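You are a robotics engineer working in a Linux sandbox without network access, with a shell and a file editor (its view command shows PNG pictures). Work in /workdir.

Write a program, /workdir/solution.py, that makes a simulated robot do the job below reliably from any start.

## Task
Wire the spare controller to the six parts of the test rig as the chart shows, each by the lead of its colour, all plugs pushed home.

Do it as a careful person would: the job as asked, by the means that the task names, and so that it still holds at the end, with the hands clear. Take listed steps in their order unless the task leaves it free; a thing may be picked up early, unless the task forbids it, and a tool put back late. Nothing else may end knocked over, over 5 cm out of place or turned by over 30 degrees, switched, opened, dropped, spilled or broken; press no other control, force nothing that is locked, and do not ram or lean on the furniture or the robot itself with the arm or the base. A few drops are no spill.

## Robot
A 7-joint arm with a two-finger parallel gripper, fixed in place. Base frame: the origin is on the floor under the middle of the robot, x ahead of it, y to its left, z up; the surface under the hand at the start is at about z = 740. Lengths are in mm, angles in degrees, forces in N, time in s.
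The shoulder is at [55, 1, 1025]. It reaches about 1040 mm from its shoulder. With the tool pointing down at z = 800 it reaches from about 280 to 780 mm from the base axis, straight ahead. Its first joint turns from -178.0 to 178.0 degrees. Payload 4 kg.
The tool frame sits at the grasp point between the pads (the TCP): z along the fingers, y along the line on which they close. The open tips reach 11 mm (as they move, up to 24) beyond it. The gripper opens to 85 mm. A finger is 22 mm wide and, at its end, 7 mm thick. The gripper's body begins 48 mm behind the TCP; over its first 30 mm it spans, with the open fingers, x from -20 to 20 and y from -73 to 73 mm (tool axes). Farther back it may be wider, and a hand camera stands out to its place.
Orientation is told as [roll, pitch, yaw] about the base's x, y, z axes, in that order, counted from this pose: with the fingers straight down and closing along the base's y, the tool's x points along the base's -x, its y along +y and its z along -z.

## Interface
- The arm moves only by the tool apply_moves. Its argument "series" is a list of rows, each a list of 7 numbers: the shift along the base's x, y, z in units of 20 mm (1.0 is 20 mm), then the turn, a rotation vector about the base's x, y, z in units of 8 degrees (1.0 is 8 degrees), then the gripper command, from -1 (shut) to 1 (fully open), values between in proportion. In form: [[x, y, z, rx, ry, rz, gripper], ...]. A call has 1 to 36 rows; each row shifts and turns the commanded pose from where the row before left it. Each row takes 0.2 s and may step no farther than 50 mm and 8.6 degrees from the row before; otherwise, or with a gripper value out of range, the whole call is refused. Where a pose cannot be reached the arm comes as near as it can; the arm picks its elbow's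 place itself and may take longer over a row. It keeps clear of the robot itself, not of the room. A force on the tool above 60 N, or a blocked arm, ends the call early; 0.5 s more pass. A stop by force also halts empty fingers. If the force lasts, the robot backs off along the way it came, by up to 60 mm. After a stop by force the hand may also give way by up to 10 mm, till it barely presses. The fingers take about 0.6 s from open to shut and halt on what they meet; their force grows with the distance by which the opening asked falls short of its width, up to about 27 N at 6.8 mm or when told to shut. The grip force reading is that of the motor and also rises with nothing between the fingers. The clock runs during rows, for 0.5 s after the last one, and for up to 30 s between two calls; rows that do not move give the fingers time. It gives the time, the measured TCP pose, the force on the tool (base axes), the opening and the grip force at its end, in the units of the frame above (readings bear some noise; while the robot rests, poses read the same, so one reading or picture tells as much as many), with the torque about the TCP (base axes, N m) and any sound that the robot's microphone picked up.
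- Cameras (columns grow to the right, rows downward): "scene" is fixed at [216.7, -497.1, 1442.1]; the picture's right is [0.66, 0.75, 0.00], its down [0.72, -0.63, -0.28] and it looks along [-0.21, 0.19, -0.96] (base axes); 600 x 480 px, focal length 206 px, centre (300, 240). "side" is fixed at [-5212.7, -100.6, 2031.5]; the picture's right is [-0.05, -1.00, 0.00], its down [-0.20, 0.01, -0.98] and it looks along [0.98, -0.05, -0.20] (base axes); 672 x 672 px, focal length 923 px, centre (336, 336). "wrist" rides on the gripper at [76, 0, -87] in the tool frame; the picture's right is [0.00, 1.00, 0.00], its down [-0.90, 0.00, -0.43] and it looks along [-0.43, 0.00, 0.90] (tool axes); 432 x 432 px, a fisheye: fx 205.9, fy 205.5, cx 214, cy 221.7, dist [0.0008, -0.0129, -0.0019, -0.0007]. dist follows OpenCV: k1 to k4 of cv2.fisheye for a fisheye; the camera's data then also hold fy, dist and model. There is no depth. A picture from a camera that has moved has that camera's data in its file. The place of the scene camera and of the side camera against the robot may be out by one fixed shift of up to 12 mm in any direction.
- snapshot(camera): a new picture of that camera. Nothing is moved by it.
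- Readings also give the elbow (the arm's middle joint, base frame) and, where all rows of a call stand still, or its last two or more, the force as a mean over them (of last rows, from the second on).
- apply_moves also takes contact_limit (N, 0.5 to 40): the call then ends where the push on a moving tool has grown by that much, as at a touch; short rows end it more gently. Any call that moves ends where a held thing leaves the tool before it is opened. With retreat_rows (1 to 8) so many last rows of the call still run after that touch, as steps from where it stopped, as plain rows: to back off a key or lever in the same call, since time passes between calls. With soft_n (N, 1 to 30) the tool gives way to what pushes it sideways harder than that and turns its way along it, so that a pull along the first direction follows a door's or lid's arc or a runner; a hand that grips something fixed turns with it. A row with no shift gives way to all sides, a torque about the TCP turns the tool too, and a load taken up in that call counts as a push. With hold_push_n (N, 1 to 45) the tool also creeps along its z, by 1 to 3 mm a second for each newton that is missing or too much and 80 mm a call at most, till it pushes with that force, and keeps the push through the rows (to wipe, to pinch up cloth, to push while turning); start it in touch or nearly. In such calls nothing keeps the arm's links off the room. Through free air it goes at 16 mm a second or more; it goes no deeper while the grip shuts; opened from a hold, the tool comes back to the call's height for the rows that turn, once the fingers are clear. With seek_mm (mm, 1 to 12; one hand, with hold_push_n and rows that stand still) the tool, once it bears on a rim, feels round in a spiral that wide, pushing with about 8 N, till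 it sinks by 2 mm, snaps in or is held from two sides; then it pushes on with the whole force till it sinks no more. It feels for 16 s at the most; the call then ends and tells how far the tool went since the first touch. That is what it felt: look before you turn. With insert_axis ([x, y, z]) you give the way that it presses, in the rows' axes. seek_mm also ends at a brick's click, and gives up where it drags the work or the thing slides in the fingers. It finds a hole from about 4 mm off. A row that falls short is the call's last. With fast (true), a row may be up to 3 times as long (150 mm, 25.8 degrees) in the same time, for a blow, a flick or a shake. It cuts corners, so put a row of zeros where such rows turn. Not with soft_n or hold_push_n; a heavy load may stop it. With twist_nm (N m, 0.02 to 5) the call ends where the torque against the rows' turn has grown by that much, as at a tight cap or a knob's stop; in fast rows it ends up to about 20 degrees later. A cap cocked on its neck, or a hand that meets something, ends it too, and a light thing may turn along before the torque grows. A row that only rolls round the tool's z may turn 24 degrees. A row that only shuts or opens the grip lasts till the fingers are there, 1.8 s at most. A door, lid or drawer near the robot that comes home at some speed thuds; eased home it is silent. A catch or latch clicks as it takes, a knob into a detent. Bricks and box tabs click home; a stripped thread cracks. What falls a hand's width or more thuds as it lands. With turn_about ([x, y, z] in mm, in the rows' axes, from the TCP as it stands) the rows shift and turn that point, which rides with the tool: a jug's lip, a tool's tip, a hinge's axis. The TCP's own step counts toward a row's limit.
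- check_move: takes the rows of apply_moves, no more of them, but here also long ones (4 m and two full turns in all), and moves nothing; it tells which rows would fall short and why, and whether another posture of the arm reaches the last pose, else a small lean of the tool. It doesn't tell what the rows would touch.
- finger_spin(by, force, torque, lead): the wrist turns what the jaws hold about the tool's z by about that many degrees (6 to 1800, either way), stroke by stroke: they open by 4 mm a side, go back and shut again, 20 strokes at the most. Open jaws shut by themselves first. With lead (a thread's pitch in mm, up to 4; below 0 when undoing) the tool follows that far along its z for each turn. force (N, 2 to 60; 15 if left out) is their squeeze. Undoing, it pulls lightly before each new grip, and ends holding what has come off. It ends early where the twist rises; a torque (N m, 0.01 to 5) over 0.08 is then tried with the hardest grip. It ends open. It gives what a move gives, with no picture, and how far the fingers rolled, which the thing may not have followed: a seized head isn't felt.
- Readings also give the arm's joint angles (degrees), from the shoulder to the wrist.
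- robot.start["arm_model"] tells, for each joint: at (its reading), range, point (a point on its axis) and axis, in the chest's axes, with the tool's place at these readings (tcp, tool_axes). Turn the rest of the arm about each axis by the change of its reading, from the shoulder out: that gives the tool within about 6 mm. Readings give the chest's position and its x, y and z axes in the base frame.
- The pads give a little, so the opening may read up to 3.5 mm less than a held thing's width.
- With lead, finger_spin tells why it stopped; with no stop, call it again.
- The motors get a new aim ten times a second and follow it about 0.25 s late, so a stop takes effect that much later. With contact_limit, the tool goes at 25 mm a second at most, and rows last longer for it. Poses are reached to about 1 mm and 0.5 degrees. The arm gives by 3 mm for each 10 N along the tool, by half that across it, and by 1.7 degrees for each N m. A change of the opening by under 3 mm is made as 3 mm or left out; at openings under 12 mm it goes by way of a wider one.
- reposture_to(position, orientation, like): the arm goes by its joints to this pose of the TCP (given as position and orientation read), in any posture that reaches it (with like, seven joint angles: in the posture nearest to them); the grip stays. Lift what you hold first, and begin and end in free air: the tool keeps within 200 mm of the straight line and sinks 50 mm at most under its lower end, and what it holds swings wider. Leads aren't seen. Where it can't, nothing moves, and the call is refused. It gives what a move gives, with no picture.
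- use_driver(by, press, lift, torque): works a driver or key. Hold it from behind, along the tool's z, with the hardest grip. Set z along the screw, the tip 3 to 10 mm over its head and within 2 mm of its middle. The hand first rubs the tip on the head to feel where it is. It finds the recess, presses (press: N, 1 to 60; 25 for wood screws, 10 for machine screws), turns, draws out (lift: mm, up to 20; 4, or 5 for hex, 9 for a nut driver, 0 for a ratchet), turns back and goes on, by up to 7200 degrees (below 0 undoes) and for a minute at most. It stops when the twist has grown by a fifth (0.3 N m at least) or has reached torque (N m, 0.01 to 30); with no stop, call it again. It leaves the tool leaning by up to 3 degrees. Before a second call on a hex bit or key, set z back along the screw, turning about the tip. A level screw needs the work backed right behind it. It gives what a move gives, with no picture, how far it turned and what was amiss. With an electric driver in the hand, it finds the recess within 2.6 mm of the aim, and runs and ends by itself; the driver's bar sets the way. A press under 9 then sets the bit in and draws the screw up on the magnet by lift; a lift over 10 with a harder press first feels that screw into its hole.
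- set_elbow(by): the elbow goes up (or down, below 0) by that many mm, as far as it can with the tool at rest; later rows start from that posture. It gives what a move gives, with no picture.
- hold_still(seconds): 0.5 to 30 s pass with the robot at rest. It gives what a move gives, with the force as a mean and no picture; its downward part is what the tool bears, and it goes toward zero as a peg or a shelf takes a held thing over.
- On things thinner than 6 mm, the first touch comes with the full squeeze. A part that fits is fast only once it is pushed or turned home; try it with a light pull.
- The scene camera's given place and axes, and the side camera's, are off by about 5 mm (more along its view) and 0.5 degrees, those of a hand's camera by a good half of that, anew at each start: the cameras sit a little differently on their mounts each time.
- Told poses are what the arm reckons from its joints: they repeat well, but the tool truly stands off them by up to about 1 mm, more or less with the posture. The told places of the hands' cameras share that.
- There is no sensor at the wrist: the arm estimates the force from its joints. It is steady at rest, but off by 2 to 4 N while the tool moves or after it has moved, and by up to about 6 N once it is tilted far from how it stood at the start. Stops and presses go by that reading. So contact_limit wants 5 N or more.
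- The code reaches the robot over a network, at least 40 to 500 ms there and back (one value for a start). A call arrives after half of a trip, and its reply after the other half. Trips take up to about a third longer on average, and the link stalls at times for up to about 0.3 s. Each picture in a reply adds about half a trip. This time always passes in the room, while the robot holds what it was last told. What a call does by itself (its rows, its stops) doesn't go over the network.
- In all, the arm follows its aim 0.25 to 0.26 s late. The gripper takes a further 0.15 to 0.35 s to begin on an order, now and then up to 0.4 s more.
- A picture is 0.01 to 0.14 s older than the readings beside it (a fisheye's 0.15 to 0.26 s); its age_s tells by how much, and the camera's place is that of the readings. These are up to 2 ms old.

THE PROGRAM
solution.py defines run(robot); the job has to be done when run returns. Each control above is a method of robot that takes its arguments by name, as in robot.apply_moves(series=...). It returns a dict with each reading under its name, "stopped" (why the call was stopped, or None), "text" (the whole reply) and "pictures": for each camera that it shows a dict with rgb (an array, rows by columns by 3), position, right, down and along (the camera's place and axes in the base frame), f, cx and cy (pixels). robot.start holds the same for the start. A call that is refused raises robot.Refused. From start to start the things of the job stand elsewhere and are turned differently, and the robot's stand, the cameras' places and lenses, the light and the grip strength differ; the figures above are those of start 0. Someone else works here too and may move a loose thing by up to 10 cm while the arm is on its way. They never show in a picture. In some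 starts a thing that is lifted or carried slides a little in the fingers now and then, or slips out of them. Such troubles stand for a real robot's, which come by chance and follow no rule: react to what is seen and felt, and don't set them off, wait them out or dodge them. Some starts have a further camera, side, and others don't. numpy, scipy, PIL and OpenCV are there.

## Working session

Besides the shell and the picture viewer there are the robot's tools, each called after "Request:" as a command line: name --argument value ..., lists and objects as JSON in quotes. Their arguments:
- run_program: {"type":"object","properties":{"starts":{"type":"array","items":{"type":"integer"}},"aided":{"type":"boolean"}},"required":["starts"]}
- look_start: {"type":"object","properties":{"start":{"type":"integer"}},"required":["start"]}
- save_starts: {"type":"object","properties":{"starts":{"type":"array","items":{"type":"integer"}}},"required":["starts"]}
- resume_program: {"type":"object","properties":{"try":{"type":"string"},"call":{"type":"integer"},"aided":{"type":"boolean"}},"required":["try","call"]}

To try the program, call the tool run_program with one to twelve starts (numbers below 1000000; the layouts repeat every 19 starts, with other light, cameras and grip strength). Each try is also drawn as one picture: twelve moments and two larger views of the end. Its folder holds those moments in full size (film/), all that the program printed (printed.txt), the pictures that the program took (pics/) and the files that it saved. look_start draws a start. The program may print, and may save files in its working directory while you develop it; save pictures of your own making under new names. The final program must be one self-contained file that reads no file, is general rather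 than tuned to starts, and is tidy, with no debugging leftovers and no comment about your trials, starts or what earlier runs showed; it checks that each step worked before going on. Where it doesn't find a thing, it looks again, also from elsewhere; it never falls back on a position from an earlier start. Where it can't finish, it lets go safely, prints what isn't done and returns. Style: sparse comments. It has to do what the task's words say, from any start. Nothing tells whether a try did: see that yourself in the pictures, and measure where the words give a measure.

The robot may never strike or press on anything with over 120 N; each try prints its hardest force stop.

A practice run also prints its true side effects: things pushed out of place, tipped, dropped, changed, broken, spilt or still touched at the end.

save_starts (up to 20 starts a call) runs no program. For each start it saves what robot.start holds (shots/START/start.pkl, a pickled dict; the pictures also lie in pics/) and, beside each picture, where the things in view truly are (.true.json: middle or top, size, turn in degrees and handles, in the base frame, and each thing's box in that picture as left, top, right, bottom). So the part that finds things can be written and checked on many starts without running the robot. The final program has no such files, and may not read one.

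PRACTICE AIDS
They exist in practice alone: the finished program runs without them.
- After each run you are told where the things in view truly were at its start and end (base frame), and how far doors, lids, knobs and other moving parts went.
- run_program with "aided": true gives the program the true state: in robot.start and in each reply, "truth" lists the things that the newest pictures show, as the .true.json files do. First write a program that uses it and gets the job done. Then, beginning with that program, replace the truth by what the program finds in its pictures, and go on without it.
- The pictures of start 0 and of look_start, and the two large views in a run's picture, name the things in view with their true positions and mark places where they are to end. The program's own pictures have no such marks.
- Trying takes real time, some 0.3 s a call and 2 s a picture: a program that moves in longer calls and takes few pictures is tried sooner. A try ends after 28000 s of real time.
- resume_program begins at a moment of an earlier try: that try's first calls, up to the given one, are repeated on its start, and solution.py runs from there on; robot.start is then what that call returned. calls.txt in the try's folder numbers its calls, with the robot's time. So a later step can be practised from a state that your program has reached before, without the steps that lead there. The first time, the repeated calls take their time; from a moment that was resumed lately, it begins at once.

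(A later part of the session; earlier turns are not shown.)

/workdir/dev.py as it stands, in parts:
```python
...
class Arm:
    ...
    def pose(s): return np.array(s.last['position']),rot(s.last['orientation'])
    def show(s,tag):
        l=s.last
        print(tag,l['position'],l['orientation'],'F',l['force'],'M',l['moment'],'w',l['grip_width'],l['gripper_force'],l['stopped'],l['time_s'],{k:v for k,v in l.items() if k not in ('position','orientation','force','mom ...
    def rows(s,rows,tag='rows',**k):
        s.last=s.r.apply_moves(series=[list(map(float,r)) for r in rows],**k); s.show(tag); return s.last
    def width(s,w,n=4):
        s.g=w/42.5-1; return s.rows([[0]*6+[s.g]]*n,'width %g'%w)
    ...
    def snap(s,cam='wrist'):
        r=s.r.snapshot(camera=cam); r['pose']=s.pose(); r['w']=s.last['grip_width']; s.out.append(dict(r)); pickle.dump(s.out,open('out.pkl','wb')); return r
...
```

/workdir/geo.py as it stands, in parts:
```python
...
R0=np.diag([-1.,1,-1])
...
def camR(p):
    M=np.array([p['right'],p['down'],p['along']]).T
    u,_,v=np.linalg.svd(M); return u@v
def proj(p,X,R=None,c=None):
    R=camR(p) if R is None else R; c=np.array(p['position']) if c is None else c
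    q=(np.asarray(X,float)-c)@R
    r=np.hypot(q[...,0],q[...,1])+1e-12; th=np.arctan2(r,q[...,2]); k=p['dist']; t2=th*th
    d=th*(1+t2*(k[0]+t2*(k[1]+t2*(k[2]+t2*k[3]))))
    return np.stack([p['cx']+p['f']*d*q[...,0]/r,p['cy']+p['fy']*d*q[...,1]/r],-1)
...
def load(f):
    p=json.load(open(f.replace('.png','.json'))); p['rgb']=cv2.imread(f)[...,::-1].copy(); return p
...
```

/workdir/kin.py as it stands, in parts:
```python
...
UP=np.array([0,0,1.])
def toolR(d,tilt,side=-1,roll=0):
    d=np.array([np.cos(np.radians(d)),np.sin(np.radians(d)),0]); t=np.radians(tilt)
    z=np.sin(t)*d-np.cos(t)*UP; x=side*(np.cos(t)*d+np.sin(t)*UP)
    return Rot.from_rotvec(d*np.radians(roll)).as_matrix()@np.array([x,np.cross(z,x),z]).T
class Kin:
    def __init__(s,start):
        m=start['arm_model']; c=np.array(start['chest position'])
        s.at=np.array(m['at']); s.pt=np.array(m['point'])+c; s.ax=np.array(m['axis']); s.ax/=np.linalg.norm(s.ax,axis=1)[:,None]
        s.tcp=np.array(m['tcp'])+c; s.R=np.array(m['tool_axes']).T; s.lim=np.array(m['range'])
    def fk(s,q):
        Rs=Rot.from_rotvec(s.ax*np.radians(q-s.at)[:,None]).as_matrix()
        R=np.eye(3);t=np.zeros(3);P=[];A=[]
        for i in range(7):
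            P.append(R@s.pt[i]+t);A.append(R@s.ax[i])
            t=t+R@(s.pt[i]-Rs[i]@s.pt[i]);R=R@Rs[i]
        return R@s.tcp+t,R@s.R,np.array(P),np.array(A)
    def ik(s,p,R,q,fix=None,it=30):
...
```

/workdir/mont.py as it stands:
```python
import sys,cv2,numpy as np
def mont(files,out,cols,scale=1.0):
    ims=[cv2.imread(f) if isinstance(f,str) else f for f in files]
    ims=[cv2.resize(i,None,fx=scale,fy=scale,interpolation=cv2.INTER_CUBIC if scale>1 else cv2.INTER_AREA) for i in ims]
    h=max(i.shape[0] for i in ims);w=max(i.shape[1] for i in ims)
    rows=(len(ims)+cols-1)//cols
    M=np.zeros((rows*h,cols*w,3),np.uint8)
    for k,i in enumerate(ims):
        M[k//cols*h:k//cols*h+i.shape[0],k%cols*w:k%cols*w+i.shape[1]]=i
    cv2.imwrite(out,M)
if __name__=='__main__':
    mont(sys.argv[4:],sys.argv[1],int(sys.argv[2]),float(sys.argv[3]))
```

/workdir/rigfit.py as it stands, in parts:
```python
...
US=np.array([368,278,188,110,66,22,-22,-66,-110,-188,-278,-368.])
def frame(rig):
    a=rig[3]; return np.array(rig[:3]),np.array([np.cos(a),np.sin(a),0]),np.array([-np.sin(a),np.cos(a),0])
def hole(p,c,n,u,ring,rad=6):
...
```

Request:
run_program --starts '[4]'

```text
start 4: the program ran to its end; ended at 85 s after 61 calls; force stops 0; side effects: none; picture: runs/004_start4/film.png
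truly, at the start (base frame, mm): blue lead middle [452.0, 369.0, 743.0]; blue plug middle [383.0, 635.0, 746.0], turned 147.0 degrees; blue plug middle [562.0, 121.0, 746.0], turned -50.0 degrees; red lead middle [379.0, 280.0, 743.0]; red plug middle [348.0, 547.0, 746.0], turned -163.0 degrees; red plug middle [361.0, 5.0, 746.0], turned 134.0 degrees; orange lead middle [494.0, 155.0, 743.0]; orange plug middle [487.0, 430.0, 746.0], turned -173.0 degrees; orange plug middle [511.0, -120.0, 746.0], turned -38.0 degrees; yellow lead middle [341.0, 216.0, 743.0]; yellow plug middle [340.0, 491.0, 746.0], turned 9.0 degrees; yellow plug middle [347.0, -60.0, 746.0], turned 147.0 degrees; green lead middle [502.0, 45.0, 743.0]; green plug middle [531.0, 321.0, 746.0], turned -4.0 degrees; green plug middle [474.0, -231.0, 746.0], turned 179.0 degrees; white lead middle [340.0, 184.0, 743.0]
truly, at the end (base frame, mm): blue lead middle [452.0, 369.0, 743.0]; blue plug middle [383.0, 635.0, 746.0], turned 147.0 degrees; blue plug middle [562.0, 121.0, 746.0], turned -50.0 degrees; red lead middle [379.0, 280.0, 743.0]; red plug middle [348.0, 547.0, 746.0], turned -163.0 degrees; red plug middle [361.0, 5.0, 746.0], turned 134.0 degrees; orange lead middle [494.0, 155.0, 743.0]; orange plug middle [487.0, 430.0, 746.0], turned -173.0 degrees; orange plug middle [511.0, -120.0, 746.0], turned -38.0 degrees; yellow lead middle [341.0, 216.0, 743.0]; yellow plug middle [340.0, 491.0, 746.0], turned 9.0 degrees; yellow plug middle [347.0, -60.0, 746.0], turned 147.0 degrees; green lead middle [502.0, 45.0, 743.0]; green plug middle [531.0, 321.0, 746.0], turned -4.0 degrees; green plug middle [474.0, -231.0, 746.0], turned 179.0 degrees; white lead middle [340.0, 184.0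, 743.0]
 [0.3, -0.02, -0.01] w 0.0 28.1 None 63.6 {}
     [11.0, 84.2, -95.9, 86.3, 99.7, 98.3, 84.1]
go [533.8 375.  805.8] [533.4, 374.4, 805.6] [0.0, -14.7, -0.2] F [-0.8, -2.3, -0.9] M [0.34, -0.16, 0.05] w 0.0 28.4 None 65.7 {}
go [544.8 375.  805.8] [545.0, 374.6, 805.8] [0.1, -15.2, 0.2] F [-1.8, -1.9, 0.4] M [0.18, -0.29, 0.15] w 0.0 28.4 None 67.3 {}
by [1.5 0.  0. ] [546.3, 375.1, 806.1] [0.1, -15.1, 0.2] F [-2.6, -1.0, 0.1] M [0.09, -0.41, 0.13] w 0.0 29.1 None 68.8 {}
by [1.5 0.  0. ] [547.5, 375.6, 806.2] [0.1, -15.1, 0.2] F [-2.2, -0.9, 0.0] M [0.04, -0.41, 0.13] w 0.0 28.6 None 70.2 {}
by [1.5 0.  0. ] [549.1, 375.9, 806.2] [0.1, -15.1, 0.2] F [-2.0, -0.5, 0.6] M [-0.01, -0.37, 0.12] w 0.0 28.5 None 71.2 {}
by [1.5 0.  0. ] [550.6, 375.7, 806.0] [0.1, -15.1, 0.2] F [-1.3, -0.5, 0.4] M [0.01, -0.25, 0.12] w 0.0 28.5 None 72.2 {}
by [1.5 0.  0. ] [552.1, 375.9, 806.2] [0.1, -15.1, 0.2] F [-2.6, -0.1, 0.3] M [-0.04, -0.44, 0.09] w 0.0 28.6 None 73.6 {}
by [1.5 0.  0. ] [553.8, 376.0, 806.3] [0.1, -15.1, 0.2] F [-2.8, -1.1, 0.0] M [0.1, -0.51, 0.15] w 0.0 28.2 None 74.6 {}
by [1.5 0.  0. ] [555.2, 376.1, 806.1] [0.1, -15.1, 0.2] F [-2.6, -1.0, 0.6] M [0.11, -0.42, 0.14] w 0.0 28.7 None 75.6 {}
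by [1.5 0.  0. ] [556.6, 376.0, 806.2] [0.1, -15.1, 0.2] F [-1.5, -0.8, -0.1] M [0.07, -0.26, 0.16] w 0.0 28.4 None 77.0 {}
by [1.5 0.  0. ] [558.0, 375.8, 806.2] [0.1, -15.1, 0.2] F [-2.2, -1.0, -1.4] M [0.13, -0.4, 0.15] w 0.0 29.0 None 78.0 {}
by [1.5 0.  0. ] [559.8, 376.1, 806.1] [0.1, -15.1, 0.2] F [-3.2, -0.9, -1.2] M [0.08, -0.5, 0.14] w 0.0 28.8 None 79.0 {}
by [1.5 0.  0. ] [561.1, 375.9, 806.0] [0.1, -15.1, 0.2] F [-2.6, -0.9, -1.7] M [0.12, -0.43, 0.13] w 0.0 28.6 None 80.4 {}
by [1.5 0.  0. ] [562.5, 375.8, 806.1] [0.1, -15.1, 0.2] F [-2.5, -1.2, -1.3] M [0.13, -0.4, 0.06] w 0.0 28.3 None 81.4 {}
by [1.5 0.  0. ] [562.8, 375.9, 806.2] [0.1, -15.0, 0.2] F [-5.5, -2.9, -0.8] M [0.16, -0.3, 0.04] w 0.0 28.7 None 82.4 {}
by [1.5 0.  0. ] [562.9, 375.9, 806.2] [0.0, -14.9, 0.3] F [-7.2, -3.0, -0.4] M [0.17, -0.27, 0.03] w 0.0 29.2 None 83.8 {}
time_s: 83.8
position: [562.9, 375.9, 806.2]
orientation: [0.0, -14.9, 0.3]
force: [-7.2, -3.0, -0.4]
moment: [0.17, -0.27, 0.03]
grip_width: 0.0
gripper_force: 29.2
joint angles: [10.4, 85.4, -95.3, 77.3, 101.5, 95.4, 93.7]
elbow: [473.9, 63.9, 1064.9]
joints allow a turn about the tool's z of: [270.0, -80.0]
chest position: [-0.0, -0.1, 1024.8]
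chest axes: [[1.0, 0.0, 0.0001], [0.0, 1.0, 0.0], [-0.0001, 0.0, 1.0]]
```

```bash
cd /workdir; cut -c1-300 runs/004_start4/printed.txt | head -48
```

```text
[ 91.4343695   15.51888979  60.         106.90963962 173.5719204
 -52.69323541 -30.52414908] True
time_s: 14.8
position: [399.3, 249.9, 1000.3]
orientation: [0.1, -15.2, 0.2]
force: [-0.7, -1.3, -0.9]
moment: [0.15, -0.21, -0.04]
grip_width: 85.3
gripper_force: 0.1
joint angles: [91.3, 15.1, 59.4, 107.2, 174.3, -52.3, -31.0]
elbow: [65.9, 114.9, 1430.1]
chest position: [0.1, -0.1, 1024.8]
chest axes: [[1.0, 0.0, 0.0], [0.0, 1.0, 0.0], [0.0, 0.0, 1.0]]
go [450 190 900] [450.4, 189.9, 899.5] [-0.2, -29.7, -0.3] F [-2.6, -1.4, 1.2] M [0.18, -0.17, 0.22] w 85.3 0.1 None 16.6 {}
     [85.1, 26.1, 61.6, 129.2, 146.1, -13.4, -0.4]
go [500 190 820] [500.3, 190.1, 819.8] [0.3, -15.2, -0.2] F [-0.5, -1.7, 0.7] M [0.21, -0.09, 0.06] w 85.3 0.0 None 18.6 {}
     [56.8, 38.3, 42.6, 113.9, 136.1, -27.8, 13.6]
go [480  60 830] [480.3, 59.5, 830.3] [-0.5, -29.7, 45.5] F [-0.5, -1.9, -0.3] M [0.15, -0.29, 0.08] w 85.3 0.1 None 21.8 {}
     [-37.3, 35.6, -38.7, 129.3, 143.9, -3.0, 89.0]
go [480 320 830] [479.5, 320.6, 830.7] [0.5, -30.4, -45.4] F [0.7, -0.6, 1.8] M [0.53, 0.28, 0.02] w 85.3 0.1 None 25.7 {}
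     [31.5, 54.1, -41.5, 86.8, 64.4, 76.7, 39.4]
go [520 190 800] [520.2, 189.5, 799.2] [-0.5, -54.8, 0.4] F [-1.0, -1.5, 2.6] M [0.1, 0.24, 0.28] w 85.3 0.0 None 28.6 {}
     [22.6, 55.8, -26.6, 136.5, 135.1, 76.1, 11.4]
go [500 190 830] [499.7, 189.6, 829.8] [39.0, -24.2, -18.7] F [-1.1, -1.0, 1.4] M [-0.18, -0.31, 0.1] w 85.3 0.1 None 31.3 {}
     [-28.8, 51.4, -52.1, 135.6, 165.7, 29.8, 7.2]
go [500 190 830] [499.7, 189.8, 829.9] [-38.8, -24.0, 18.4] F [1.5, -2.8, -0.9] M [0.43, 0.28, 0.15] w 85.3 0.0 None 35.3 {}
     [53.2, 44.3, 4.7, 106.8, 57.9, 51.0, 93.4]
go [530 190 840] [530.9, 189.7, 840.5] [-0.2, 0.3, 0.1] F [-1.6, -3.4, 0.3] M [0.45, -0.29, -0.03] w 85.3 0.2 None 38.0 {}
     [8.1, 41.9, -22.9, 89.5, 19.1, 52.8, 142.7]
go [520 -90 815] [519.3, -89.9, 814.0] [0.4, -15.1, 0.0] F [-1.4, -2.6, 1.1] M [0.4, -0.25, 0.08] w 85.3 0.1 None 41.0 {}
     [-34.0, 36.1, -28.5, 115.3, 37.8, 21.1, 158.1]
go [520 470 815] [520.8, 469.8, 816.5] [-0.2, -14.9, -0.2] F [1.0, -2.3, -0.5] M [0.42, 0.1, 0.05] w 85.3 0.0 None 45.4 {}
     [43.0, 54.6, -16.7, 67.4, 32.0, 54.1, 110.0]
go [487.  423.3 827.3] [489.7, 426.3, 826.4] [0.0, -15.2, 84.1] F [-2.2, -1.7, 0.2] M [0.08, -0.44, -0.17] w 24.1 0.1 None 49.5 {'out of reach, approached as far as the arm can': 'row 12 (row 12: joint 7 at its end (1 is at the shoulder); short by 4.0 mm and 6.0 degrees)'}
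     [6.7, 84.9, -98.5, 81.6, 87.4, 84.0, 175.1]
go [487.  423.3 775.3] [488.9, 423.7, 817.1] [0.0, -15.1, 84.6] F [0.0, 0.6, -0.6] M [-0.26, -0.12, -0.08] w 24.1 0.1 None 51.0 {'out of reach, approached as far as the arm can': 'row 1 (row 1: joint 7 at its end (1 is at the shoulder); short by 16.0 mm and 3.0 degrees)'}
by [  0.   0. -12.] [488.8, 423.5, 804.8] [0.0, -15.1, 84.6] F [-0.7, -0.1, 0.5] M [-0.17, -0.21, -0.07] w 24.1 0.1 None 53.8 {}
by [0. 0. 0.] [488.9, 423.5, 805.1] [0.0, -15.1, 84.6] F [-0.7, -0.1, 0.5] M [-0.17, -0.21, -0.07] w 24.1 0.1 None 54.8 {'mean force': [-0.76, -0.16, 0.47]}
by [0. 0. 1.] [489.0, 423.3, 805.9] [0.0, -15.1, 84.6] F [0.1, -1.0, 0.0] M [0.02, -0.1, -0.1] w 24.1 0.1 None 55.8 {}
width 0 [488.8, 423.6, 805.8] [0.0, -15.1, 84.6] F [0.1, -1.1, -0.1] M [0.04, -0.09, -0.1] w 0.0 28.5 None 58.4 {'mean force': [0.07, -1.06, -0.11]}
by [ 0.  0. 60.] [489.3, 422.8, 857.4] [0.2, -14.9, 84.1] F [-0.5, 1.4, 0.4] M [-0.37, -0.23, -0.05] w 0.0 28.6 None 60.0 {'out of reach, approached as far as the arm can': 'row 2 (row 2: joint 7 at its end (1 is at the shoulder); short by 8.0 mm and 0.0 degrees)'}
go [508.8 375.  815.8] [509.5, 375.2, 815.6] [-0.3, -15.2, 0.2] F [-0.9, -2.2, 1.7] M [0.3, -0.02, -0.01] w 0.0 28.1 None 63.6 {}
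     [11.0, 84.2, -95.9, 86.3, 99.7, 98.3, 84.1]
go [533.8 375.  805.8] [533.4, 374.4, 805.6] [0.0, -14.7, -0.2] F [-0.8, -2.3, -0.9] M [0.34, -0.16, 0.05] w 0.0 28.4 None 65.7 {}
go [544.8 375.  805.8] [545.0, 374.6, 805.8] [0.1, -15.2, 0.2] F [-1.8, -1.9, 0.4] M [0.18, -0.29, 0.15] w 0.0 28.4 None 67.3 {}
by [1.5 0.  0. ] [546.3, 375.1, 806.1] [0.1, -15.1, 0.2] F [-2.6, -1.0, 0.1] M [0.09, -0.41, 0.13] w 0.0 29.1 None 68.8 {}
by [1.5 0.  0. ] [547.5, 375.6, 806.2] [0.1, -15.1, 0.2] F [-2.2, -0.9, 0.0] M [0.04, -0.41, 0.13] w 0.0 28.6 None 70.2 {}
by [1.5 0.  0. ] [549.1, 375.9, 806.2] [0.1, -15.1, 0.2] F [-2.0, -0.5, 0.6] M [-0.01, -0.37, 0.12] w 0.0 28.5 None 71.2 {}
```

```bash
cd /workdir; cat > t2.py <<'E'
from rigfit import *
np.set_printoptions(precision=3,suppress=True,linewidth=200)
US[:]=[367,277,187,110,66,22,-22,-66,-110,-187,-277,-367.]
o=pickle.load(open('runs/004_start4/out.pkl','rb'))[:10]
P=[x['pictures']['wrist'] for x in o]
for x,p in zip(o,P):
    t,R=x['pose']; print(R.T@(p['position']-t),(R.T@camR(p))[:,2],p['age_s'])
rig=np.array([579.5,188,784.5,0])
c,n,u=frame(rig)
obs=[]
for k,p in enumerate(P[:10]):
    for i,U in enumerate(US):
        uv,q=hole(p,c+U*u,n,u,abs(U)<150)
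        if q>.85: obs.append((k,i,uv))
print(len(obs))
def res(x):
    c,n,u=frame(x[:4]); r=[]
    for k,i,uv in obs:
        p=P[k];R=camR(p)
        X=c+US[i]*u+x[10+6*k:13+6*k]
        r.append(proj(p,X,Rot.from_rotvec(x[13+6*k:16+6*k]/1000).as_matrix()@R@Rot.from_rotvec(x[7:10]/1000).as_matrix(),p['position']+R@x[4:7])-uv)
    return np.r_[np.ravel(r)/.12,x[4:7]/3,x[7:10]/6,x[10:]/np.tile([.5,.5,.5,1,1,1],10)]
s=least_squares(res,np.r_[rig,np.zeros(66)],loss='soft_l1'); print(s.x[:10],np.sqrt(np.mean(s.fun[:len(obs)*2]**2))*.12); print(s.x[10:].reshape(-1,6))
print(np.sqrt(np.diag(np.linalg.inv(s.jac.T@s.jac)))[:10])
from mont import mont
mont([p['rgb'][...,::-1] for p in P[:8]],'v/a.png',4,1)
E
python3 t2.py
```

```text
[ 76.688  -0.085 -88.18 ] [-0.43   0.002  0.903] 0.21
[ 77.114  -0.478 -88.415] [-0.431  0.002  0.903] 0.212
[ 76.774   0.549 -87.891] [-0.431  0.001  0.902] 0.21
[ 76.247  -1.138 -87.181] [-0.43  -0.     0.903] 0.207
[ 75.729  -0.161 -87.925] [-0.43  -0.     0.903] 0.234
[ 76.481   0.265 -88.029] [-0.43   0.001  0.903] 0.214
[ 76.658  -0.847 -87.357] [-0.431  0.001  0.902] 0.231
[ 77.46   -0.471 -87.595] [-0.43   0.001  0.903] 0.224
[ 76.896  -0.379 -88.906] [-0.429 -0.001  0.903] 0.209
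[ 76.908  -0.743 -87.413] [-0.43   0.002  0.903] 0.21
75
[578.621 190.437 785.949   0.001   2.387   1.536  -1.573  -4.416  -4.058  -6.777] 0.07158436953555915
[[-0.14  -0.142 -0.001  0.147 -0.084 -0.268]
 [-0.185  0.13   0.337  0.018  0.127 -0.529]
 [ 0.474  0.265 -0.444 -1.778 -0.122  0.849]
 [-0.132  0.016 -0.184 -0.632 -0.167  0.467]
 [ 0.056  0.264  0.077 -0.093  0.054  1.024]
 [ 0.071 -0.188  0.265  0.582  0.204 -0.324]
 [ 0.021 -0.034 -0.402 -0.141 -0.237  0.209]
 [-0.182  0.043  0.029 -0.469 -0.085 -0.232]
 [ 0.034 -0.063  0.66  -0.017  0.272 -0.143]
 [ 0.084 -0.276 -0.217  0.123 -0.091 -0.221]]
[0.458 0.474 0.503 0.001 0.531 0.488 0.465 1.251 0.838 0.724]
```

View /workdir/v/a.png

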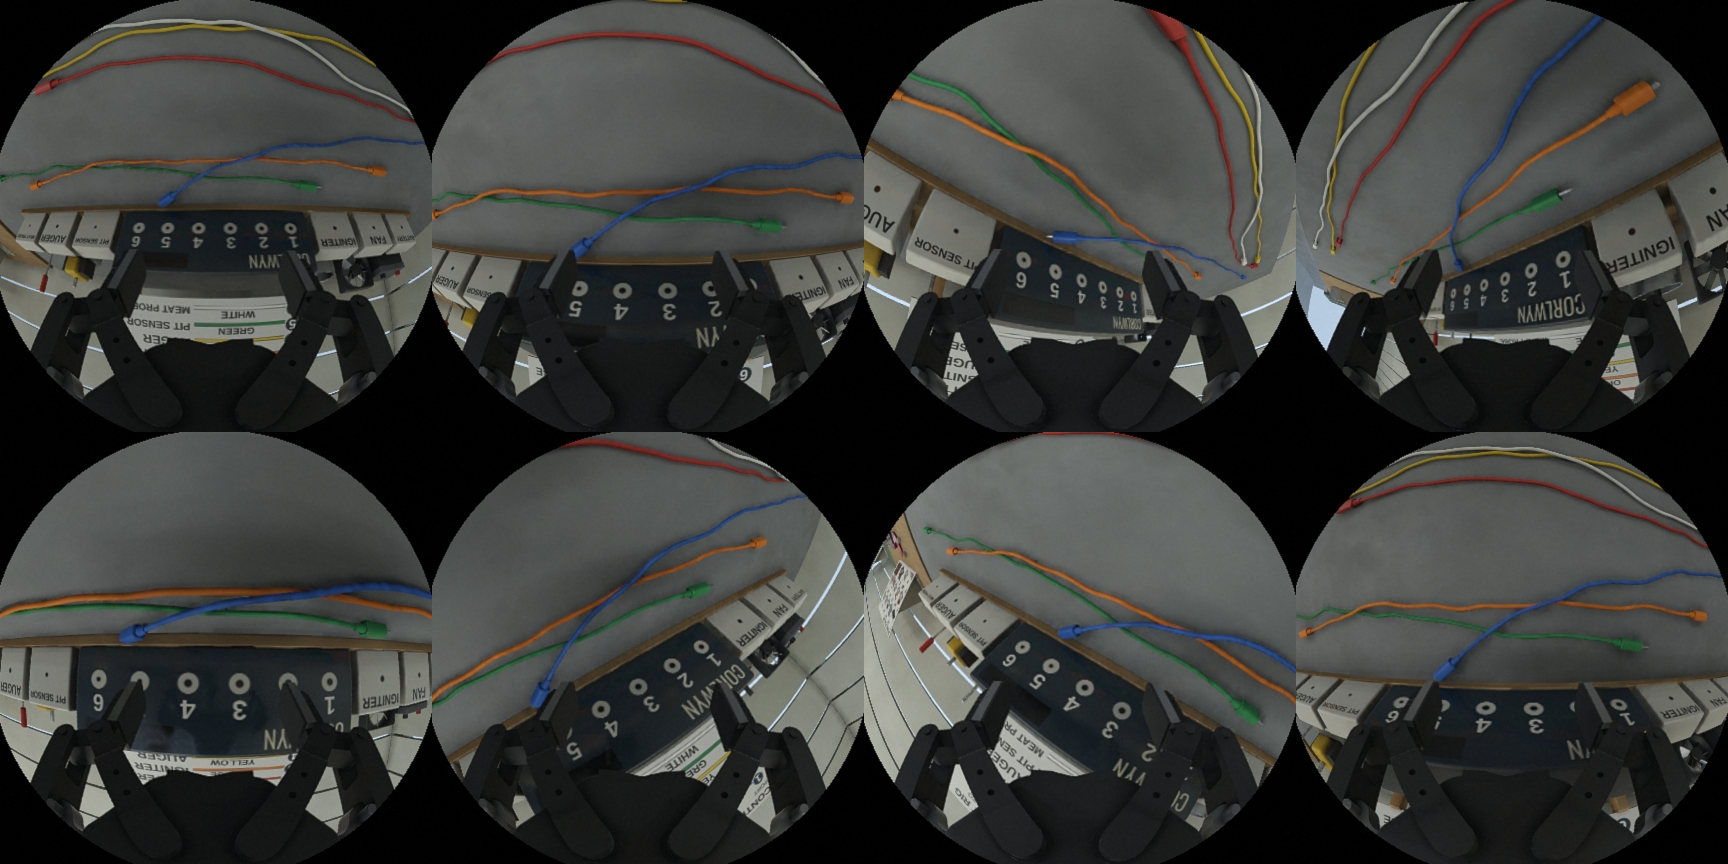

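```bash
cd /workdir; cat >> dev.py <<'E'
from kin import *
def rpy(R): return Rot.from_matrix(R@R0).as_euler('xyz',degrees=True).tolist()
def swivel(k,q):
    _,_,P,_=k.fk(np.array(q)); S,E,W=P[1],P[3],P[5]
    a=(W-S)/np.linalg.norm(W-S); l=np.cross(UP,a); l/=np.linalg.norm(l); u=np.cross(a,l)
    return np.degrees(np.arctan2((E-S)@l,(E-S)@u))
def posture(k,p,R,psi):
    az=np.degrees(np.arctan2(p[1],p[0]-60)); yaw=np.degrees(np.arctan2(-R[1,0],-R[0,0]))
    q=np.array([az+45,50,65,100,120,-50,(yaw-az+50+180)%360-180.])
    for i in range(8):
        q,ok=k.ik(p,R,q,fix=2); e=psi-swivel(k,q)
        if abs(e)<1: break
        q[2]+=np.clip(e,-20,20)
    return q,ok
class Arm2(Arm):
    def __init__(s,robot,p=None,R=None):
        super().__init__(robot); s.k=Kin(robot.start) if 'arm_model' in robot.start else Kin(pickle.load(open('/workdir/shots/4/start.pkl','rb')))
        s.p,s.R=s.pose() if p is None else (np.array(p,float),R)
    def repo(s,p,R,psi=60):
        q,ok=posture(s.k,np.array(p,float),R,psi); print(q.round(),ok)
        s.last=s.r.reposture_to(position=list(map(float,p)),orientation=rpy(R),like=q.tolist()); s.show('repo'); s.p,s.R=np.array(p,float),R
    def by(s,d,**k):
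        s.p=s.p+np.array(d); return super().by(d,**k)
    def go(s,p,R,w=None,step=40,**k):
        if w is not None: s.g=w/42.5-1
        p=np.array(p,float); d=p-s.p; w=Rot.from_matrix(R@s.R.T).as_rotvec(degrees=True)
        n=int(max(1,np.ceil(np.linalg.norm(d)/step),np.ceil(np.linalg.norm(w)/8)))
        q=np.array(s.last['joint angles'])
        for f in np.arange(1,n+1)/n: q,ok=s.k.ik(s.p+d*f,Rot.from_rotvec(w*f,degrees=True).as_matrix()@s.R,q)
        s.p,s.R=p,R
        s.rows([[*(d/n/20),*(w/n/8),s.g]]*n,'go %s'%np.round(p,1),**k)
        s.pred=q
    def J(s): print('     pred',s.pred.round(),'real',np.round(s.last['joint angles']),'psi',round(swivel(s.k,s.last['joint angles'])))
E
cat > t3.py <<'E'
from dev import *
np.set_printoptions(precision=0,suppress=True,linewidth=200)
k=Kin(pickle.load(open('shots/4/start.pkl','rb')))
for psi in [45,60,75]:
  print(psi)
  for p,d,t in [([400,250,1000],0,0),([400,-50,1000],0,0),([400,500,1000],0,0),([480,-150,805],0,15),([480,0,805],0,15),([480,250,805],0,15),([640,560,805],0,15),([250,450,765],90,15),([450,600,765],90,15),([250,250,765],90,15),([300,-200,765],-90,15),([300,100,765],-90,15),([550,100,765],-90,15),([550,-200,765],-90,15),([400,0,765],180,15),([400,400,765],170,15)]:
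    q,ok=posture(k,np.array(p,float),toolR(d,t),psi); print('  ',p,d,ok,q,k.fk(q)[2][3])
E
python3 t3.py
cat > solution.py <<'E'
import sys; sys.path.insert(0,'/workdir')
from dev import *
np.set_printoptions(precision=2,suppress=True,linewidth=200)
def run(robot):
    a=Arm2(robot)
    a.repo([400,250,950],toolR(0,5),60)
    def cam():
        c=a.snap()['pictures']['wrist']; t,R=a.pose()
        print('     read-cmd',a.R.T@(t-a.p),'cam-cmd',a.R.T@(c['position']-a.p),Rot.from_matrix(a.R.T@camR(c)).as_euler('zxy',degrees=True))
    cam()
    for p,d,t in [([400,250,900],0,5),([400,250,950],0,5),([400,250,900],0,5),([400,-50,950],0,0),([400,500,950],0,0),([400,500,820],90,15),([520,250,820],0,15),([400,0,820],-90,15),([520,470,820],0,15),([450,550,820],90,15),([520,-100,820],0,15)]:
        a.go(p,toolR(d,t)); a.J(); cam(); a.by([0,0,0]); cam()
    a.last=robot.set_elbow(by=-60); a.show('elbow'); a.J(); cam()
    a.last=robot.set_elbow(by=100); a.show('elbow'); a.J(); cam()
    print(robot.check_move(series=[[0,0,0,0,0,10,1],[0,0,0,0,0,10,1],[30,0,0,0,0,0,1]]))
E
```

```text
45
   [400, 250, 1000] 0 True [ 86.  36.  82.  95. 144. -81.   1.] [  90.  249. 1363.]
   [400, -50, 1000] 0 True [ 56.  32.  97. 109. 147. -78.  50.] [ 200.  183. 1377.]
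   [400, 500, 1000] 0 True [ 76.  50.  57.  51. 139. -94. -35.] [ 146.  316. 1289.]
   [480, -150, 805] 0 True [ 19.  49.  67. 121. 101. -53.  94.] [ 367.   97. 1296.]
   [480, 0, 805] 0 True [ 45.  48.  69. 127. 100. -47.  76.] [ 290.  217. 1303.]
   [480, 250, 805] 0 True [ 76.  51.  63. 112. 117. -42.  20.] [ 151.  320. 1283.]
   [640, 560, 805] 0 False [ 51.  81.  52.   8. 140. -83. -45.] [ 326.  320. 1085.]
   [250, 450, 765] 90 True [100.  55.  60. 114.  98. -52.  96.] [   6.  344. 1261.]
   [450, 600, 765] 90 True [ 72.  69.  50.  57. 117. -65.  66.] [ 193.  373. 1169.]
   [250, 250, 765] 90 True [ 86.  51.  66. 144.  88. -57. 143.] [  94.  328. 1287.]
   [300, -200, 765] -90 True [ 17.  50.  65. 141.  92. -32.  28.] [ 376.   86. 1289.]
   [300, 100, 765] -90 True [ 80.  52.  65. 136. 123. -39. -63.] [ 126.  328. 1280.]
   [550, 100, 765] -90 True [ 50.  60.  55.  92. 142. -55. -78.] [ 301.  277. 1230.]
   [550, -200, 765] -90 True [ 18.  59.  55.  96. 134. -45. -39.] [ 409.  102. 1237.]
   [400, 0, 765] 180 True [  37.   55.   59.  113.  131.  -62. -131.] [ 343.  204. 1260.]
   [400, 400, 765] 170 True [ 69.  63.  53.  80. 123. -77. 164.] [ 204.  349. 1212.]
60
   [400, 250, 1000] 0 True [ 87.  44.  93.  95. 136. -89.   9.] [  89.  297. 1322.]
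   [400, -50, 1000] 0 True [ 53.  41. 105. 108. 140. -86.  60.] [ 240.  219. 1336.]
   [400, 500, 1000] 0 True [  79.   55.   72.   51.  128. -100.  -30.] [ 134.  340. 1262.]
   [480, -150, 805] 0 True [ 23.  59.  79. 121.  97. -67.  97.] [ 397.  135. 1238.]
   [480, 0, 805] 0 True [ 49.  58.  82. 127.  96. -62.  78.] [ 304.  267. 1239.]
   [480, 250, 805] 0 True [ 80.  61.  77. 112. 107. -55.  27.] [ 133.  363. 1226.]
   [640, 560, 805] 0 False [ 52.  82.  65.   8. 127. -84. -45.] [ 324.  323. 1080.]
   [250, 450, 765] 90 True [106.  64.  73. 114.  92. -66.  97.] [ -33.  371. 1201.]
   [450, 600, 765] 90 True [ 75.  74.  65.  57. 103. -73.  69.] [ 171.  391. 1132.]
   [250, 250, 765] 90 True [ 90.  60.  78. 144.  89. -71. 142.] [  69.  369. 1227.]
   [300, -200, 765] -90 True [ 22.  61.  78. 141.  93. -47.  29.] [ 407.  128. 1225.]
   [300, 100, 765] -90 True [ 85.  61.  77. 136. 116. -51. -53.] [ 104.  370. 1221.]
   [550, 100, 765] -90 True [ 56.  68.  70.  92. 127. -64. -67.] [ 290.  319. 1175.]
   [550, -200, 765] -90 True [ 23.  68.  70.  96. 119. -56. -28.] [ 424.  145. 1178.]
   [400, 0, 765] 180 True [  43.   65.   73.  113.  122.  -73. -122.] [ 349.  251. 1200.]
   [400, 400, 765] 170 True [ 74.  70.  68.  81. 112. -88. 170.] [ 180.  379. 1163.]
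75
   [400, 250, 1000] 0 True [ 85.  54. 105.  95. 127. -99.  18.] [ 103.  343. 1265.]
   [400, -50, 1000] 0 True [  46.   57.  110.  108.  131. -102.   75.] [ 315.  248. 1250.]
   [400, 500, 1000] 0 True [  81.   60.   87.   51.  115. -106.  -27.] [ 129.  362. 1228.]
   [480, -150, 805] 0 True [ 25.  70.  91. 121.  92. -83.  97.] [ 426.  158. 1160.]
   [480, 0, 805] 0 True [ 50.  69.  92. 127.  93. -75.  79.] [ 321.  297. 1171.]
   [480, 250, 805] 0 True [ 82.  71.  88. 112. 100. -68.  30.] [ 126.  394. 1158.]
   [640, 560, 805] 0 False [ 52.  82.  79.   8. 113. -85. -44.] [ 323.  325. 1074.]
   [250, 450, 765] 90 True [108.  75.  85. 114.  87. -81.  97.] [ -57.  391. 1128.]
   [450, 600, 765] 90 True [ 78.  80.  79.  58.  91. -81.  70.] [ 159.  403. 1092.]
   [250, 250, 765] 90 True [ 92.  73.  90. 144.  91. -88. 142.] [  56.  403. 1145.]
   [300, -200, 765] -90 True [ 24.  73.  90. 142.  93. -63.  29.] [ 434.  153. 1143.]
   [300, 100, 765] -90 True [ 87.  73.  89. 136. 112. -66. -46.] [  92.  404. 1140.]
   [550, 100, 765] -90 True [ 58.  76.  81.  92. 117. -73. -61.] [ 286.  342. 1119.]
   [550, -200, 765] -90 True [ 26.  76.  82.  96. 109. -67. -23.] [ 434.  167. 1122.]
   [400, 0, 765] 180 True [  45.   75.   85.  113.  116.  -86. -115.] [ 356.  282. 1126.]
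   [400, 400, 765] 170 True [ 76.  77.  80.  81. 102. -98. 172.] [ 168.  398. 1110.]
```

Request:
run_program --starts '[4]'

```text
start 4: the program ran to its end; ended at 67 s after 51 calls; force stops 0; side effects: none; picture: runs/005_start4/film.png
truly, at the start (base frame, mm): blue lead middle [452.0, 369.0, 743.0]; blue plug middle [383.0, 635.0, 746.0], turned 147.0 degrees; blue plug middle [562.0, 121.0, 746.0], turned -50.0 degrees; red lead middle [379.0, 280.0, 743.0]; red plug middle [348.0, 547.0, 746.0], turned -163.0 degrees; red plug middle [361.0, 5.0, 746.0], turned 134.0 degrees; orange lead middle [494.0, 155.0, 743.0]; orange plug middle [487.0, 430.0, 746.0], turned -173.0 degrees; orange plug middle [511.0, -120.0, 746.0], turned -38.0 degrees; yellow lead middle [341.0, 216.0, 743.0]; yellow plug middle [340.0, 491.0, 746.0], turned 9.0 degrees; yellow plug middle [347.0, -60.0, 746.0], turned 147.0 degrees; green lead middle [502.0, 45.0, 743.0]; green plug middle [531.0, 321.0, 746.0], turned -4.0 degrees; green plug middle [474.0, -231.0, 746.0], turned 179.0 degrees; white lead middle [340.0, 184.0, 743.0]
truly, at the end (base frame, mm): blue lead middle [452.0, 369.0, 743.0]; blue plug middle [383.0, 635.0, 746.0], turned 147.0 degrees; blue plug middle [562.0, 121.0, 746.0], turned -50.0 degrees; red lead middle [379.0, 280.0, 743.0]; red plug middle [348.0, 547.0, 746.0], turned -163.0 degrees; red plug middle [361.0, 5.0, 746.0], turned 134.0 degrees; orange lead middle [494.0, 155.0, 743.0]; orange plug middle [487.0, 430.0, 746.0], turned -173.0 degrees; orange plug middle [511.0, -120.0, 746.0], turned -38.0 degrees; yellow lead middle [341.0, 216.0, 743.0]; yellow plug middle [340.0, 491.0, 746.0], turned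 9.0 degrees; yellow plug middle [347.0, -60.0, 746.0], turned 147.0 degrees; green lead middle [502.0, 45.0, 743.0]; green plug middle [531.0, 321.0, 746.0], turned -4.0 degrees; green plug middle [474.0, -231.0, 746.0], turned 179.0 degrees; white lead middle [340.0, 184.0, 743.0]
e 49.1 {}
     pred [ 81.  72.  79.  70. 114. -72. -14.] real [ 81.  73.  79.  69. 114. -72. -15.] psi 72
     read-cmd [0.08 1.3  0.29] cam-cmd [ 77.5    1.5  -87.85] [ 90.09  -0.02 -25.52]
by [0. 0. 0.] [519.5, 471.4, 820.2] [0.1, -15.1, -0.1] F [-2.9, -2.5, 0.1] M [0.27, -0.42, 0.05] w 85.3 0.1 None 50.6 {'mean force': [-2.89, -2.44, 0.09]}
     read-cmd [ 0.43  1.4  -0.32] cam-cmd [ 77.55   1.3  -88.07] [ 90.16  -0.02 -25.55]
go [450. 550. 820.] [450.7, 551.7, 820.4] [0.0, -15.0, 89.9] F [-0.7, -2.3, 0.6] M [0.24, -0.23, -0.14] w 85.3 0.0 None 54.2 {}
     pred [ 75.  64.  60.  68. 112. -71.  75.] real [ 75.  64.  59.  67. 112. -71.  74.] psi 51
     read-cmd [-1.75 -0.7   0.05] cam-cmd [ 74.68   0.4  -87.2 ] [ 90.14   0.05 -25.54]
by [0. 0. 0.] [450.4, 551.7, 820.1] [0.0, -15.0, 89.8] F [-0.5, -2.3, 0.9] M [0.23, -0.21, -0.14] w 85.3 0.0 None 55.6 {'mean force': [-0.51, -2.31, 0.94]}
     read-cmd [-1.67 -0.4   0.34] cam-cmd [ 74.68   0.5  -87.2 ] [ 90.18   0.09 -25.55]
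go [ 520. -100.  820.] [519.8, -98.1, 819.8] [0.0, -15.1, 0.2] F [-0.9, -0.8, 0.8] M [0.1, -0.11, 0.06] w 85.3 0.1 None 60.3 {}
     pred [ 31.  55.  75. 117. 102. -61.  82.] real [ 31.  55.  76. 117. 101. -61.  83.] psi 55
     read-cmd [0.24 1.9  0.14] cam-cmd [ 77.65   2.1  -87.69] [ 89.92  -0.06 -25.59]
by [0. 0. 0.] [519.5, -97.7, 819.9] [0.0, -15.1, 0.2] F [-0.8, -0.7, 0.6] M [0.08, -0.1, 0.01] w 85.3 0.0 None 61.7 {'mean force': [-0.84, -0.7, 0.63]}
     read-cmd [ 0.51  2.3  -0.03] cam-cmd [ 77.55   1.7  -87.66] [ 89.89  -0.1  -25.62]
elbow [519.4, -97.7, 819.6] [-0.1, -15.1, 0.2] F [-1.3, -2.8, 0.8] M [0.34, -0.17, 0.07] w 85.3 0.2 None 63.7 {}
     pred [ 31.  55.  75. 117. 102. -61.  82.] real [ 33.  64.  87. 117.  96. -74.  84.] psi 69
     read-cmd [0.68 2.3  0.23] cam-cmd [ 77.68   1.6  -87.59] [ 89.89  -0.1  -25.6 ]
elbow [519.5, -97.8, 820.0] [0.0, -15.2, 0.1] F [-0.7, -2.4, -0.5] M [0.34, -0.14, 0.08] w 85.3 0.1 None 66.0 {}
     pred [ 31.  55.  75. 117. 102. -61.  82.] real [ 28.  48.  67. 117. 106. -52.  80.] psi 45
     read-cmd [ 0.48  2.2  -0.13] cam-cmd [ 77.53   1.7  -87.76] [ 89.88  -0.11 -25.63]
{'stopped': None, 'text': 'would fall short: row 3 (row 3: joint 4 at its end (1 is at the shoulder); short by 416.0 mm and 0.0 degrees; no clear posture reaches the last pose from here)', 'would fall short': 'row 3 (row 3: joint 4 at its end (1 is at the shoulder); short by 416.0 mm and 0.0 degrees; no clear posture reaches the last pose from here)', 'pictures': {}}
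```

```bash
cd /workdir; grep -E "read-cmd|pred" runs/005_start4/printed.txt | cut -c1-120 | head -28
```

```text
     read-cmd [ 0.2  -0.3  -0.02] cam-cmd [ 77.15  -1.2  -87.66] [ 90.06  -0.28 -25.48]
     pred [ 89.  49.  87. 110. 127. -70.  15.] real [ 88.  49.  87. 110. 127. -70.  15.] psi 57
     read-cmd [-0.21 -0.4  -0.08] cam-cmd [ 77.14  -0.5  -87.76] [ 90.06  -0.26 -25.44]
     read-cmd [-0.03  0.   -0.3 ] cam-cmd [ 77.04  -0.5  -87.85] [ 90.07  -0.27 -25.45]
     pred [ 91.  46.  91. 105. 133. -76.  11.] real [ 91.  45.  91. 105. 133. -75.  11.] psi 57
     read-cmd [ 0.01 -0.2  -1.  ] cam-cmd [ 77.12  -1.2  -88.06] [ 90.09  -0.31 -25.49]
     read-cmd [-0.09 -0.5   0.11] cam-cmd [ 77.14  -1.2  -87.86] [ 90.09  -0.28 -25.47]
     pred [ 89.  49.  86. 110. 128. -70.  15.] real [ 88.  49.  86. 110. 127. -70.  15.] psi 57
     read-cmd [-0.13 -0.3  -0.29] cam-cmd [ 76.95  -1.   -87.74] [ 90.05  -0.28 -25.48]
     read-cmd [-0.13 -0.3  -0.29] cam-cmd [ 76.94  -1.   -87.84] [ 90.07  -0.28 -25.48]
     pred [ 52.  32.  88. 114. 145. -68.  50.] real [ 52.  32.  88. 115. 146. -68.  50.] psi 41
     read-cmd [ 0.4 -0.7 -0.2] cam-cmd [ 77.8  -0.6 -87.6] [ 89.92  -0.08 -25.65]
     read-cmd [0.3 0.  0.2] cam-cmd [ 77.8  -0.4 -87.5] [ 89.91  -0.07 -25.64]
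     pred [ 83.  60.  79.  58. 121. -97. -25.] real [ 83.  60.  79.  58. 121. -97. -25.] psi 67
     read-cmd [0.3 0.1 0.8] cam-cmd [ 77.6   0.1 -86.8] [ 89.89  -0.04 -25.62]
     read-cmd [0.2 0.3 0.5] cam-cmd [ 77.6  -0.3 -86.9] [ 89.91  -0.09 -25.64]
     pred [ 81.  57.  58.  86. 112. -64.  84.] real [ 82.  57.  59.  86. 112. -64.  84.] psi 47
     read-cmd [-0.17  0.1   0.15] cam-cmd [ 76.61   1.5  -87.72] [ 89.93   0.15 -25.69]
     read-cmd [-0.19  0.2   0.05] cam-cmd [ 76.63   1.6  -87.62] [ 89.95   0.15 -25.66]
     pred [ 76.  62.  78. 105. 109. -59.  25.] real [ 76.  62.  78. 105. 108. -59.  25.] psi 62
     read-cmd [ 0.1   0.5  -0.03] cam-cmd [ 77.08  -0.2  -88.26] [ 90.02  -0.29 -25.44]
     read-cmd [ 0.17  0.5  -0.15] cam-cmd [ 77.11  -0.3  -88.16] [ 89.99  -0.3  -25.44]
     pred [ 64.  69.  95. 125. 118. -69. -32.] real [ 64.  69.  95. 125. 118. -69. -32.] psi 76
     read-cmd [ 0.99  0.   -0.16] cam-cmd [ 76.65  -1.2  -87.94] [ 89.88   0.   -25.47]
     read-cmd [ 1.06  0.   -0.28] cam-cmd [ 76.85  -1.3  -87.99] [ 89.85  -0.04 -25.47]
     pred [ 81.  72.  79.  70. 114. -72. -14.] real [ 81.  73.  79.  69. 114. -72. -15.] psi 72
     read-cmd [0.08 1.3  0.29] cam-cmd [ 77.5    1.5  -87.85] [ 90.09  -0.02 -25.52]
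     read-cmd [ 0.43  1.4  -0.32] cam-cmd [ 77.55   1.3  -88.07] [ 90.16  -0.02 -25.55]
```

```bash
cd /workdir; cat >> dev.py <<'E'
MT=np.array([76.6,0,-87.6]); _a=np.radians(25.5)
MR=np.array([[0,1,0],[-np.cos(_a),0,-np.sin(_a)],[-np.sin(_a),0,np.cos(_a)]]).T
def handpose(c):
    R=camR(c)@MR.T; return c['position']-R@MT,R
def fine(a,p,R):
    t,M=handpose(a.snap()['pictures']['wrist']); print('   fine',(p-t).round(2),Rot.from_matrix(R@M.T).as_rotvec(degrees=True).round(2))
    a.go(a.p+p-t,R@M.T@a.R)
def fixcam(c,t=(2.39,1.54,-1.57),r=(-4.4,-4.06,-6.8)):
    c=dict(c);R=camR(c); c['position']=c['position']+R@np.array(t); R=R@Rot.from_rotvec(np.array(r)/1000).as_matrix()
    c['right'],c['down'],c['along']=R.T; return c
E
cat > solution.py <<'E'
import sys; sys.path.insert(0,'/workdir')
from dev import *
np.set_printoptions(precision=2,suppress=True,linewidth=200)
def run(robot):
    a=Arm2(robot)
    a.repo([400,250,950],toolR(0,5),60)
    R=toolR(90,15)
    d=np.array([0,1.,0]); front=np.array([487,430+24-10,746.])
    low=front-26*d-5*UP
    p=low-R@np.array([11,0,24.3])
    a.go(p+[0,0,60],R,24); a.snap()
    a.go(p+[0,0,8],R); fine(a,p+[0,0,8],R); a.snap()
    a.by([0,0,-8]); a.snap()
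    a.width(0,5); a.snap()
    a.by([0,0,60]); a.snap()
    c=np.array([578.6,190.4+187,786]); R=toolR(0,15); d=np.array([1.,0,0])
    tip=R@np.array([11,0,24.3])+36*d+5*UP
    a.go(c-40*d-tip+10*UP,R,step=20); a.J(); a.snap(); a.snap('scene')
    a.go(c-15*d-tip,R); fine(a,c-15*d-tip,R); a.snap()
    a.by(11*d); a.snap()
    for i in range(20):
        a.by(d*1.5)
        if i%3==0: a.snap()
        if abs(a.last['force'][0])>35: break
    a.snap();a.snap('scene')
E
```

```text
(no output)
```

Request:
run_program --starts '[4]'

```text
start 4: the program ran to its end; ended at 56 s after 51 calls; force stops 0; side effects: wire orange lead a is still touched; picture: runs/006_start4/film.png
truly, at the start (base frame, mm): blue lead middle [452.0, 369.0, 743.0]; blue plug middle [383.0, 635.0, 746.0], turned 147.0 degrees; blue plug middle [562.0, 121.0, 746.0], turned -50.0 degrees; red lead middle [379.0, 280.0, 743.0]; red plug middle [348.0, 547.0, 746.0], turned -163.0 degrees; red plug middle [361.0, 5.0, 746.0], turned 134.0 degrees; orange lead middle [494.0, 155.0, 743.0]; orange plug middle [487.0, 430.0, 746.0], turned -173.0 degrees; orange plug middle [511.0, -120.0, 746.0], turned -38.0 degrees; yellow lead middle [341.0, 216.0, 743.0]; yellow plug middle [340.0, 491.0, 746.0], turned 9.0 degrees; yellow plug middle [347.0, -60.0, 746.0], turned 147.0 degrees; green lead middle [502.0, 45.0, 743.0]; green plug middle [531.0, 321.0, 746.0], turned -4.0 degrees; green plug middle [474.0, -231.0, 746.0], turned 179.0 degrees; white lead middle [340.0, 184.0, 743.0]
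truly, at the end (base frame, mm): blue lead middle [450.0, 368.0, 744.0]; blue plug middle [383.0, 635.0, 746.0], turned -157.0 degrees; blue plug middle [561.0, 122.0, 746.0], turned -48.0 degrees; red lead middle [379.0, 280.0, 743.0]; red plug middle [348.0, 547.0, 746.0], turned -163.0 degrees; orange lead middle [494.0, 162.0, 751.0]; orange plug middle [566.0, 377.0, 785.0], turned 140.0 degrees; orange plug middle [509.0, -111.0, 746.0], turned -172.0 degrees; yellow lead middle [341.0, 216.0, 743.0]; yellow plug middle [340.0, 491.0, 746.0], turned 9.0 degrees; yellow plug middle [347.0, -60.0, 746.0], turned 147.0 degrees; green lead middle [502.0, 45.0, 743.0]; green plug middle [531.0, 321.0, 746.0], turned -10.0 degrees; green plug middle [474.0, -231.0, 746.0], turned 176.0 degrees; white lead middle [340.0, 184.0, 743.0]; white plug middle [376.0, 459.0, 746.0], turned 22.0 degrees
0.0] F [-1.0, -1.1, 1.0] M [0.14, -0.17, 0.06] w 11.9 36.1 None 32.8 {}
by [1.5 0.  0. ] [546.4, 377.7, 806.6] [-0.1, -15.1, 0.0] F [-1.3, -0.9, 0.3] M [0.09, -0.26, 0.07] w 11.9 36.2 None 34.2 {}
by [1.5 0.  0. ] [547.8, 378.1, 806.9] [-0.1, -15.1, 0.0] F [-0.7, -1.2, -0.8] M [0.13, -0.24, 0.08] w 11.9 35.8 None 35.2 {}
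by [1.5 0.  0. ] [548.3, 377.7, 806.0] [-0.2, -14.9, -0.1] F [-1.9, -1.5, -1.8] M [-0.09, -0.06, 0.0] w 11.9 36.1 None 36.2 {}
by [1.5 0.  0. ] [549.4, 377.4, 805.9] [-0.1, -14.8, -0.1] F [-2.8, -1.3, -2.6] M [-0.06, -0.08, 0.01] w 11.9 35.9 None 37.6 {}
by [1.5 0.  0. ] [550.4, 377.4, 806.2] [-0.2, -14.7, -0.1] F [-5.1, -2.8, -2.4] M [0.03, -0.13, -0.01] w 11.9 35.8 None 38.6 {}
by [1.5 0.  0. ] [550.9, 377.5, 806.2] [-0.2, -14.7, -0.1] F [-6.4, -3.4, -2.2] M [0.02, -0.1, -0.02] w 11.9 35.6 None 39.6 {}
by [1.5 0.  0. ] [551.3, 377.5, 806.2] [-0.2, -14.6, -0.1] F [-8.2, -3.0, -1.4] M [0.04, -0.07, -0.02] w 11.9 36.0 None 41.0 {}
by [1.5 0.  0. ] [552.6, 377.5, 806.2] [-0.2, -14.5, -0.1] F [-10.3, -4.2, -1.0] M [0.08, -0.15, -0.03] w 11.9 36.1 None 42.0 {}
by [1.5 0.  0. ] [552.9, 377.5, 806.2] [-0.2, -14.4, -0.1] F [-11.7, -4.8, -0.7] M [0.11, -0.16, -0.01] w 11.9 35.7 None 43.0 {}
by [1.5 0.  0. ] [553.4, 377.5, 806.3] [-0.3, -14.2, -0.2] F [-13.9, -5.7, 0.4] M [0.08, -0.1, -0.05] w 11.9 36.3 None 44.5 {}
by [1.5 0.  0. ] [553.7, 377.5, 806.3] [-0.3, -14.1, -0.1] F [-15.2, -5.5, 0.8] M [0.11, -0.09, -0.02] w 11.9 35.9 None 45.4 {}
by [1.5 0.  0. ] [557.9, 377.6, 806.2] [-0.3, -14.4, -0.1] F [-10.0, -5.3, -0.1] M [0.19, 0.04, 0.0] w 11.9 35.6 None 46.4 {'heard': 'snap'}
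by [1.5 0.  0. ] [558.0, 377.7, 806.3] [-0.3, -14.3, -0.1] F [-13.3, -6.6, 1.2] M [0.17, 0.09, -0.03] w 11.9 35.7 None 47.9 {}
by [1.5 0.  0. ] [558.0, 377.7, 806.3] [-0.3, -14.2, -0.1] F [-14.7, -6.4, 1.6] M [0.18, 0.09, -0.01] w 11.9 35.5 None 49.0 {}
by [1.5 0.  0. ] [558.1, 377.7, 806.4] [-0.4, -14.0, -0.1] F [-19.1, -7.4, 2.7] M [0.14, 0.13, -0.03] w 11.9 36.3 None 50.0 {}
by [1.5 0.  0. ] [558.2, 377.7, 806.5] [-0.4, -13.8, -0.1] F [-22.2, -8.5, 3.5] M [0.12, 0.16, -0.07] w 11.9 36.2 None 51.5 {}
by [1.5 0.  0. ] [558.3, 377.8, 806.5] [-0.5, -13.7, -0.1] F [-25.0, -9.5, 4.3] M [0.1, 0.21, -0.09] w 11.9 35.9 None 52.4 {}
by [1.5 0.  0. ] [558.3, 377.8, 806.5] [-0.4, -13.6, 0.0] F [-26.4, -9.1, 4.6] M [0.1, 0.23, -0.08] w 11.9 36.2 None 53.4 {}
by [1.5 0.  0. ] [558.7, 377.6, 806.3] [-0.4, -13.2, 0.0] F [-27.3, -8.9, 5.4] M [0.11, 0.25, -0.08] w 11.9 36.2 None 54.9 {}
```

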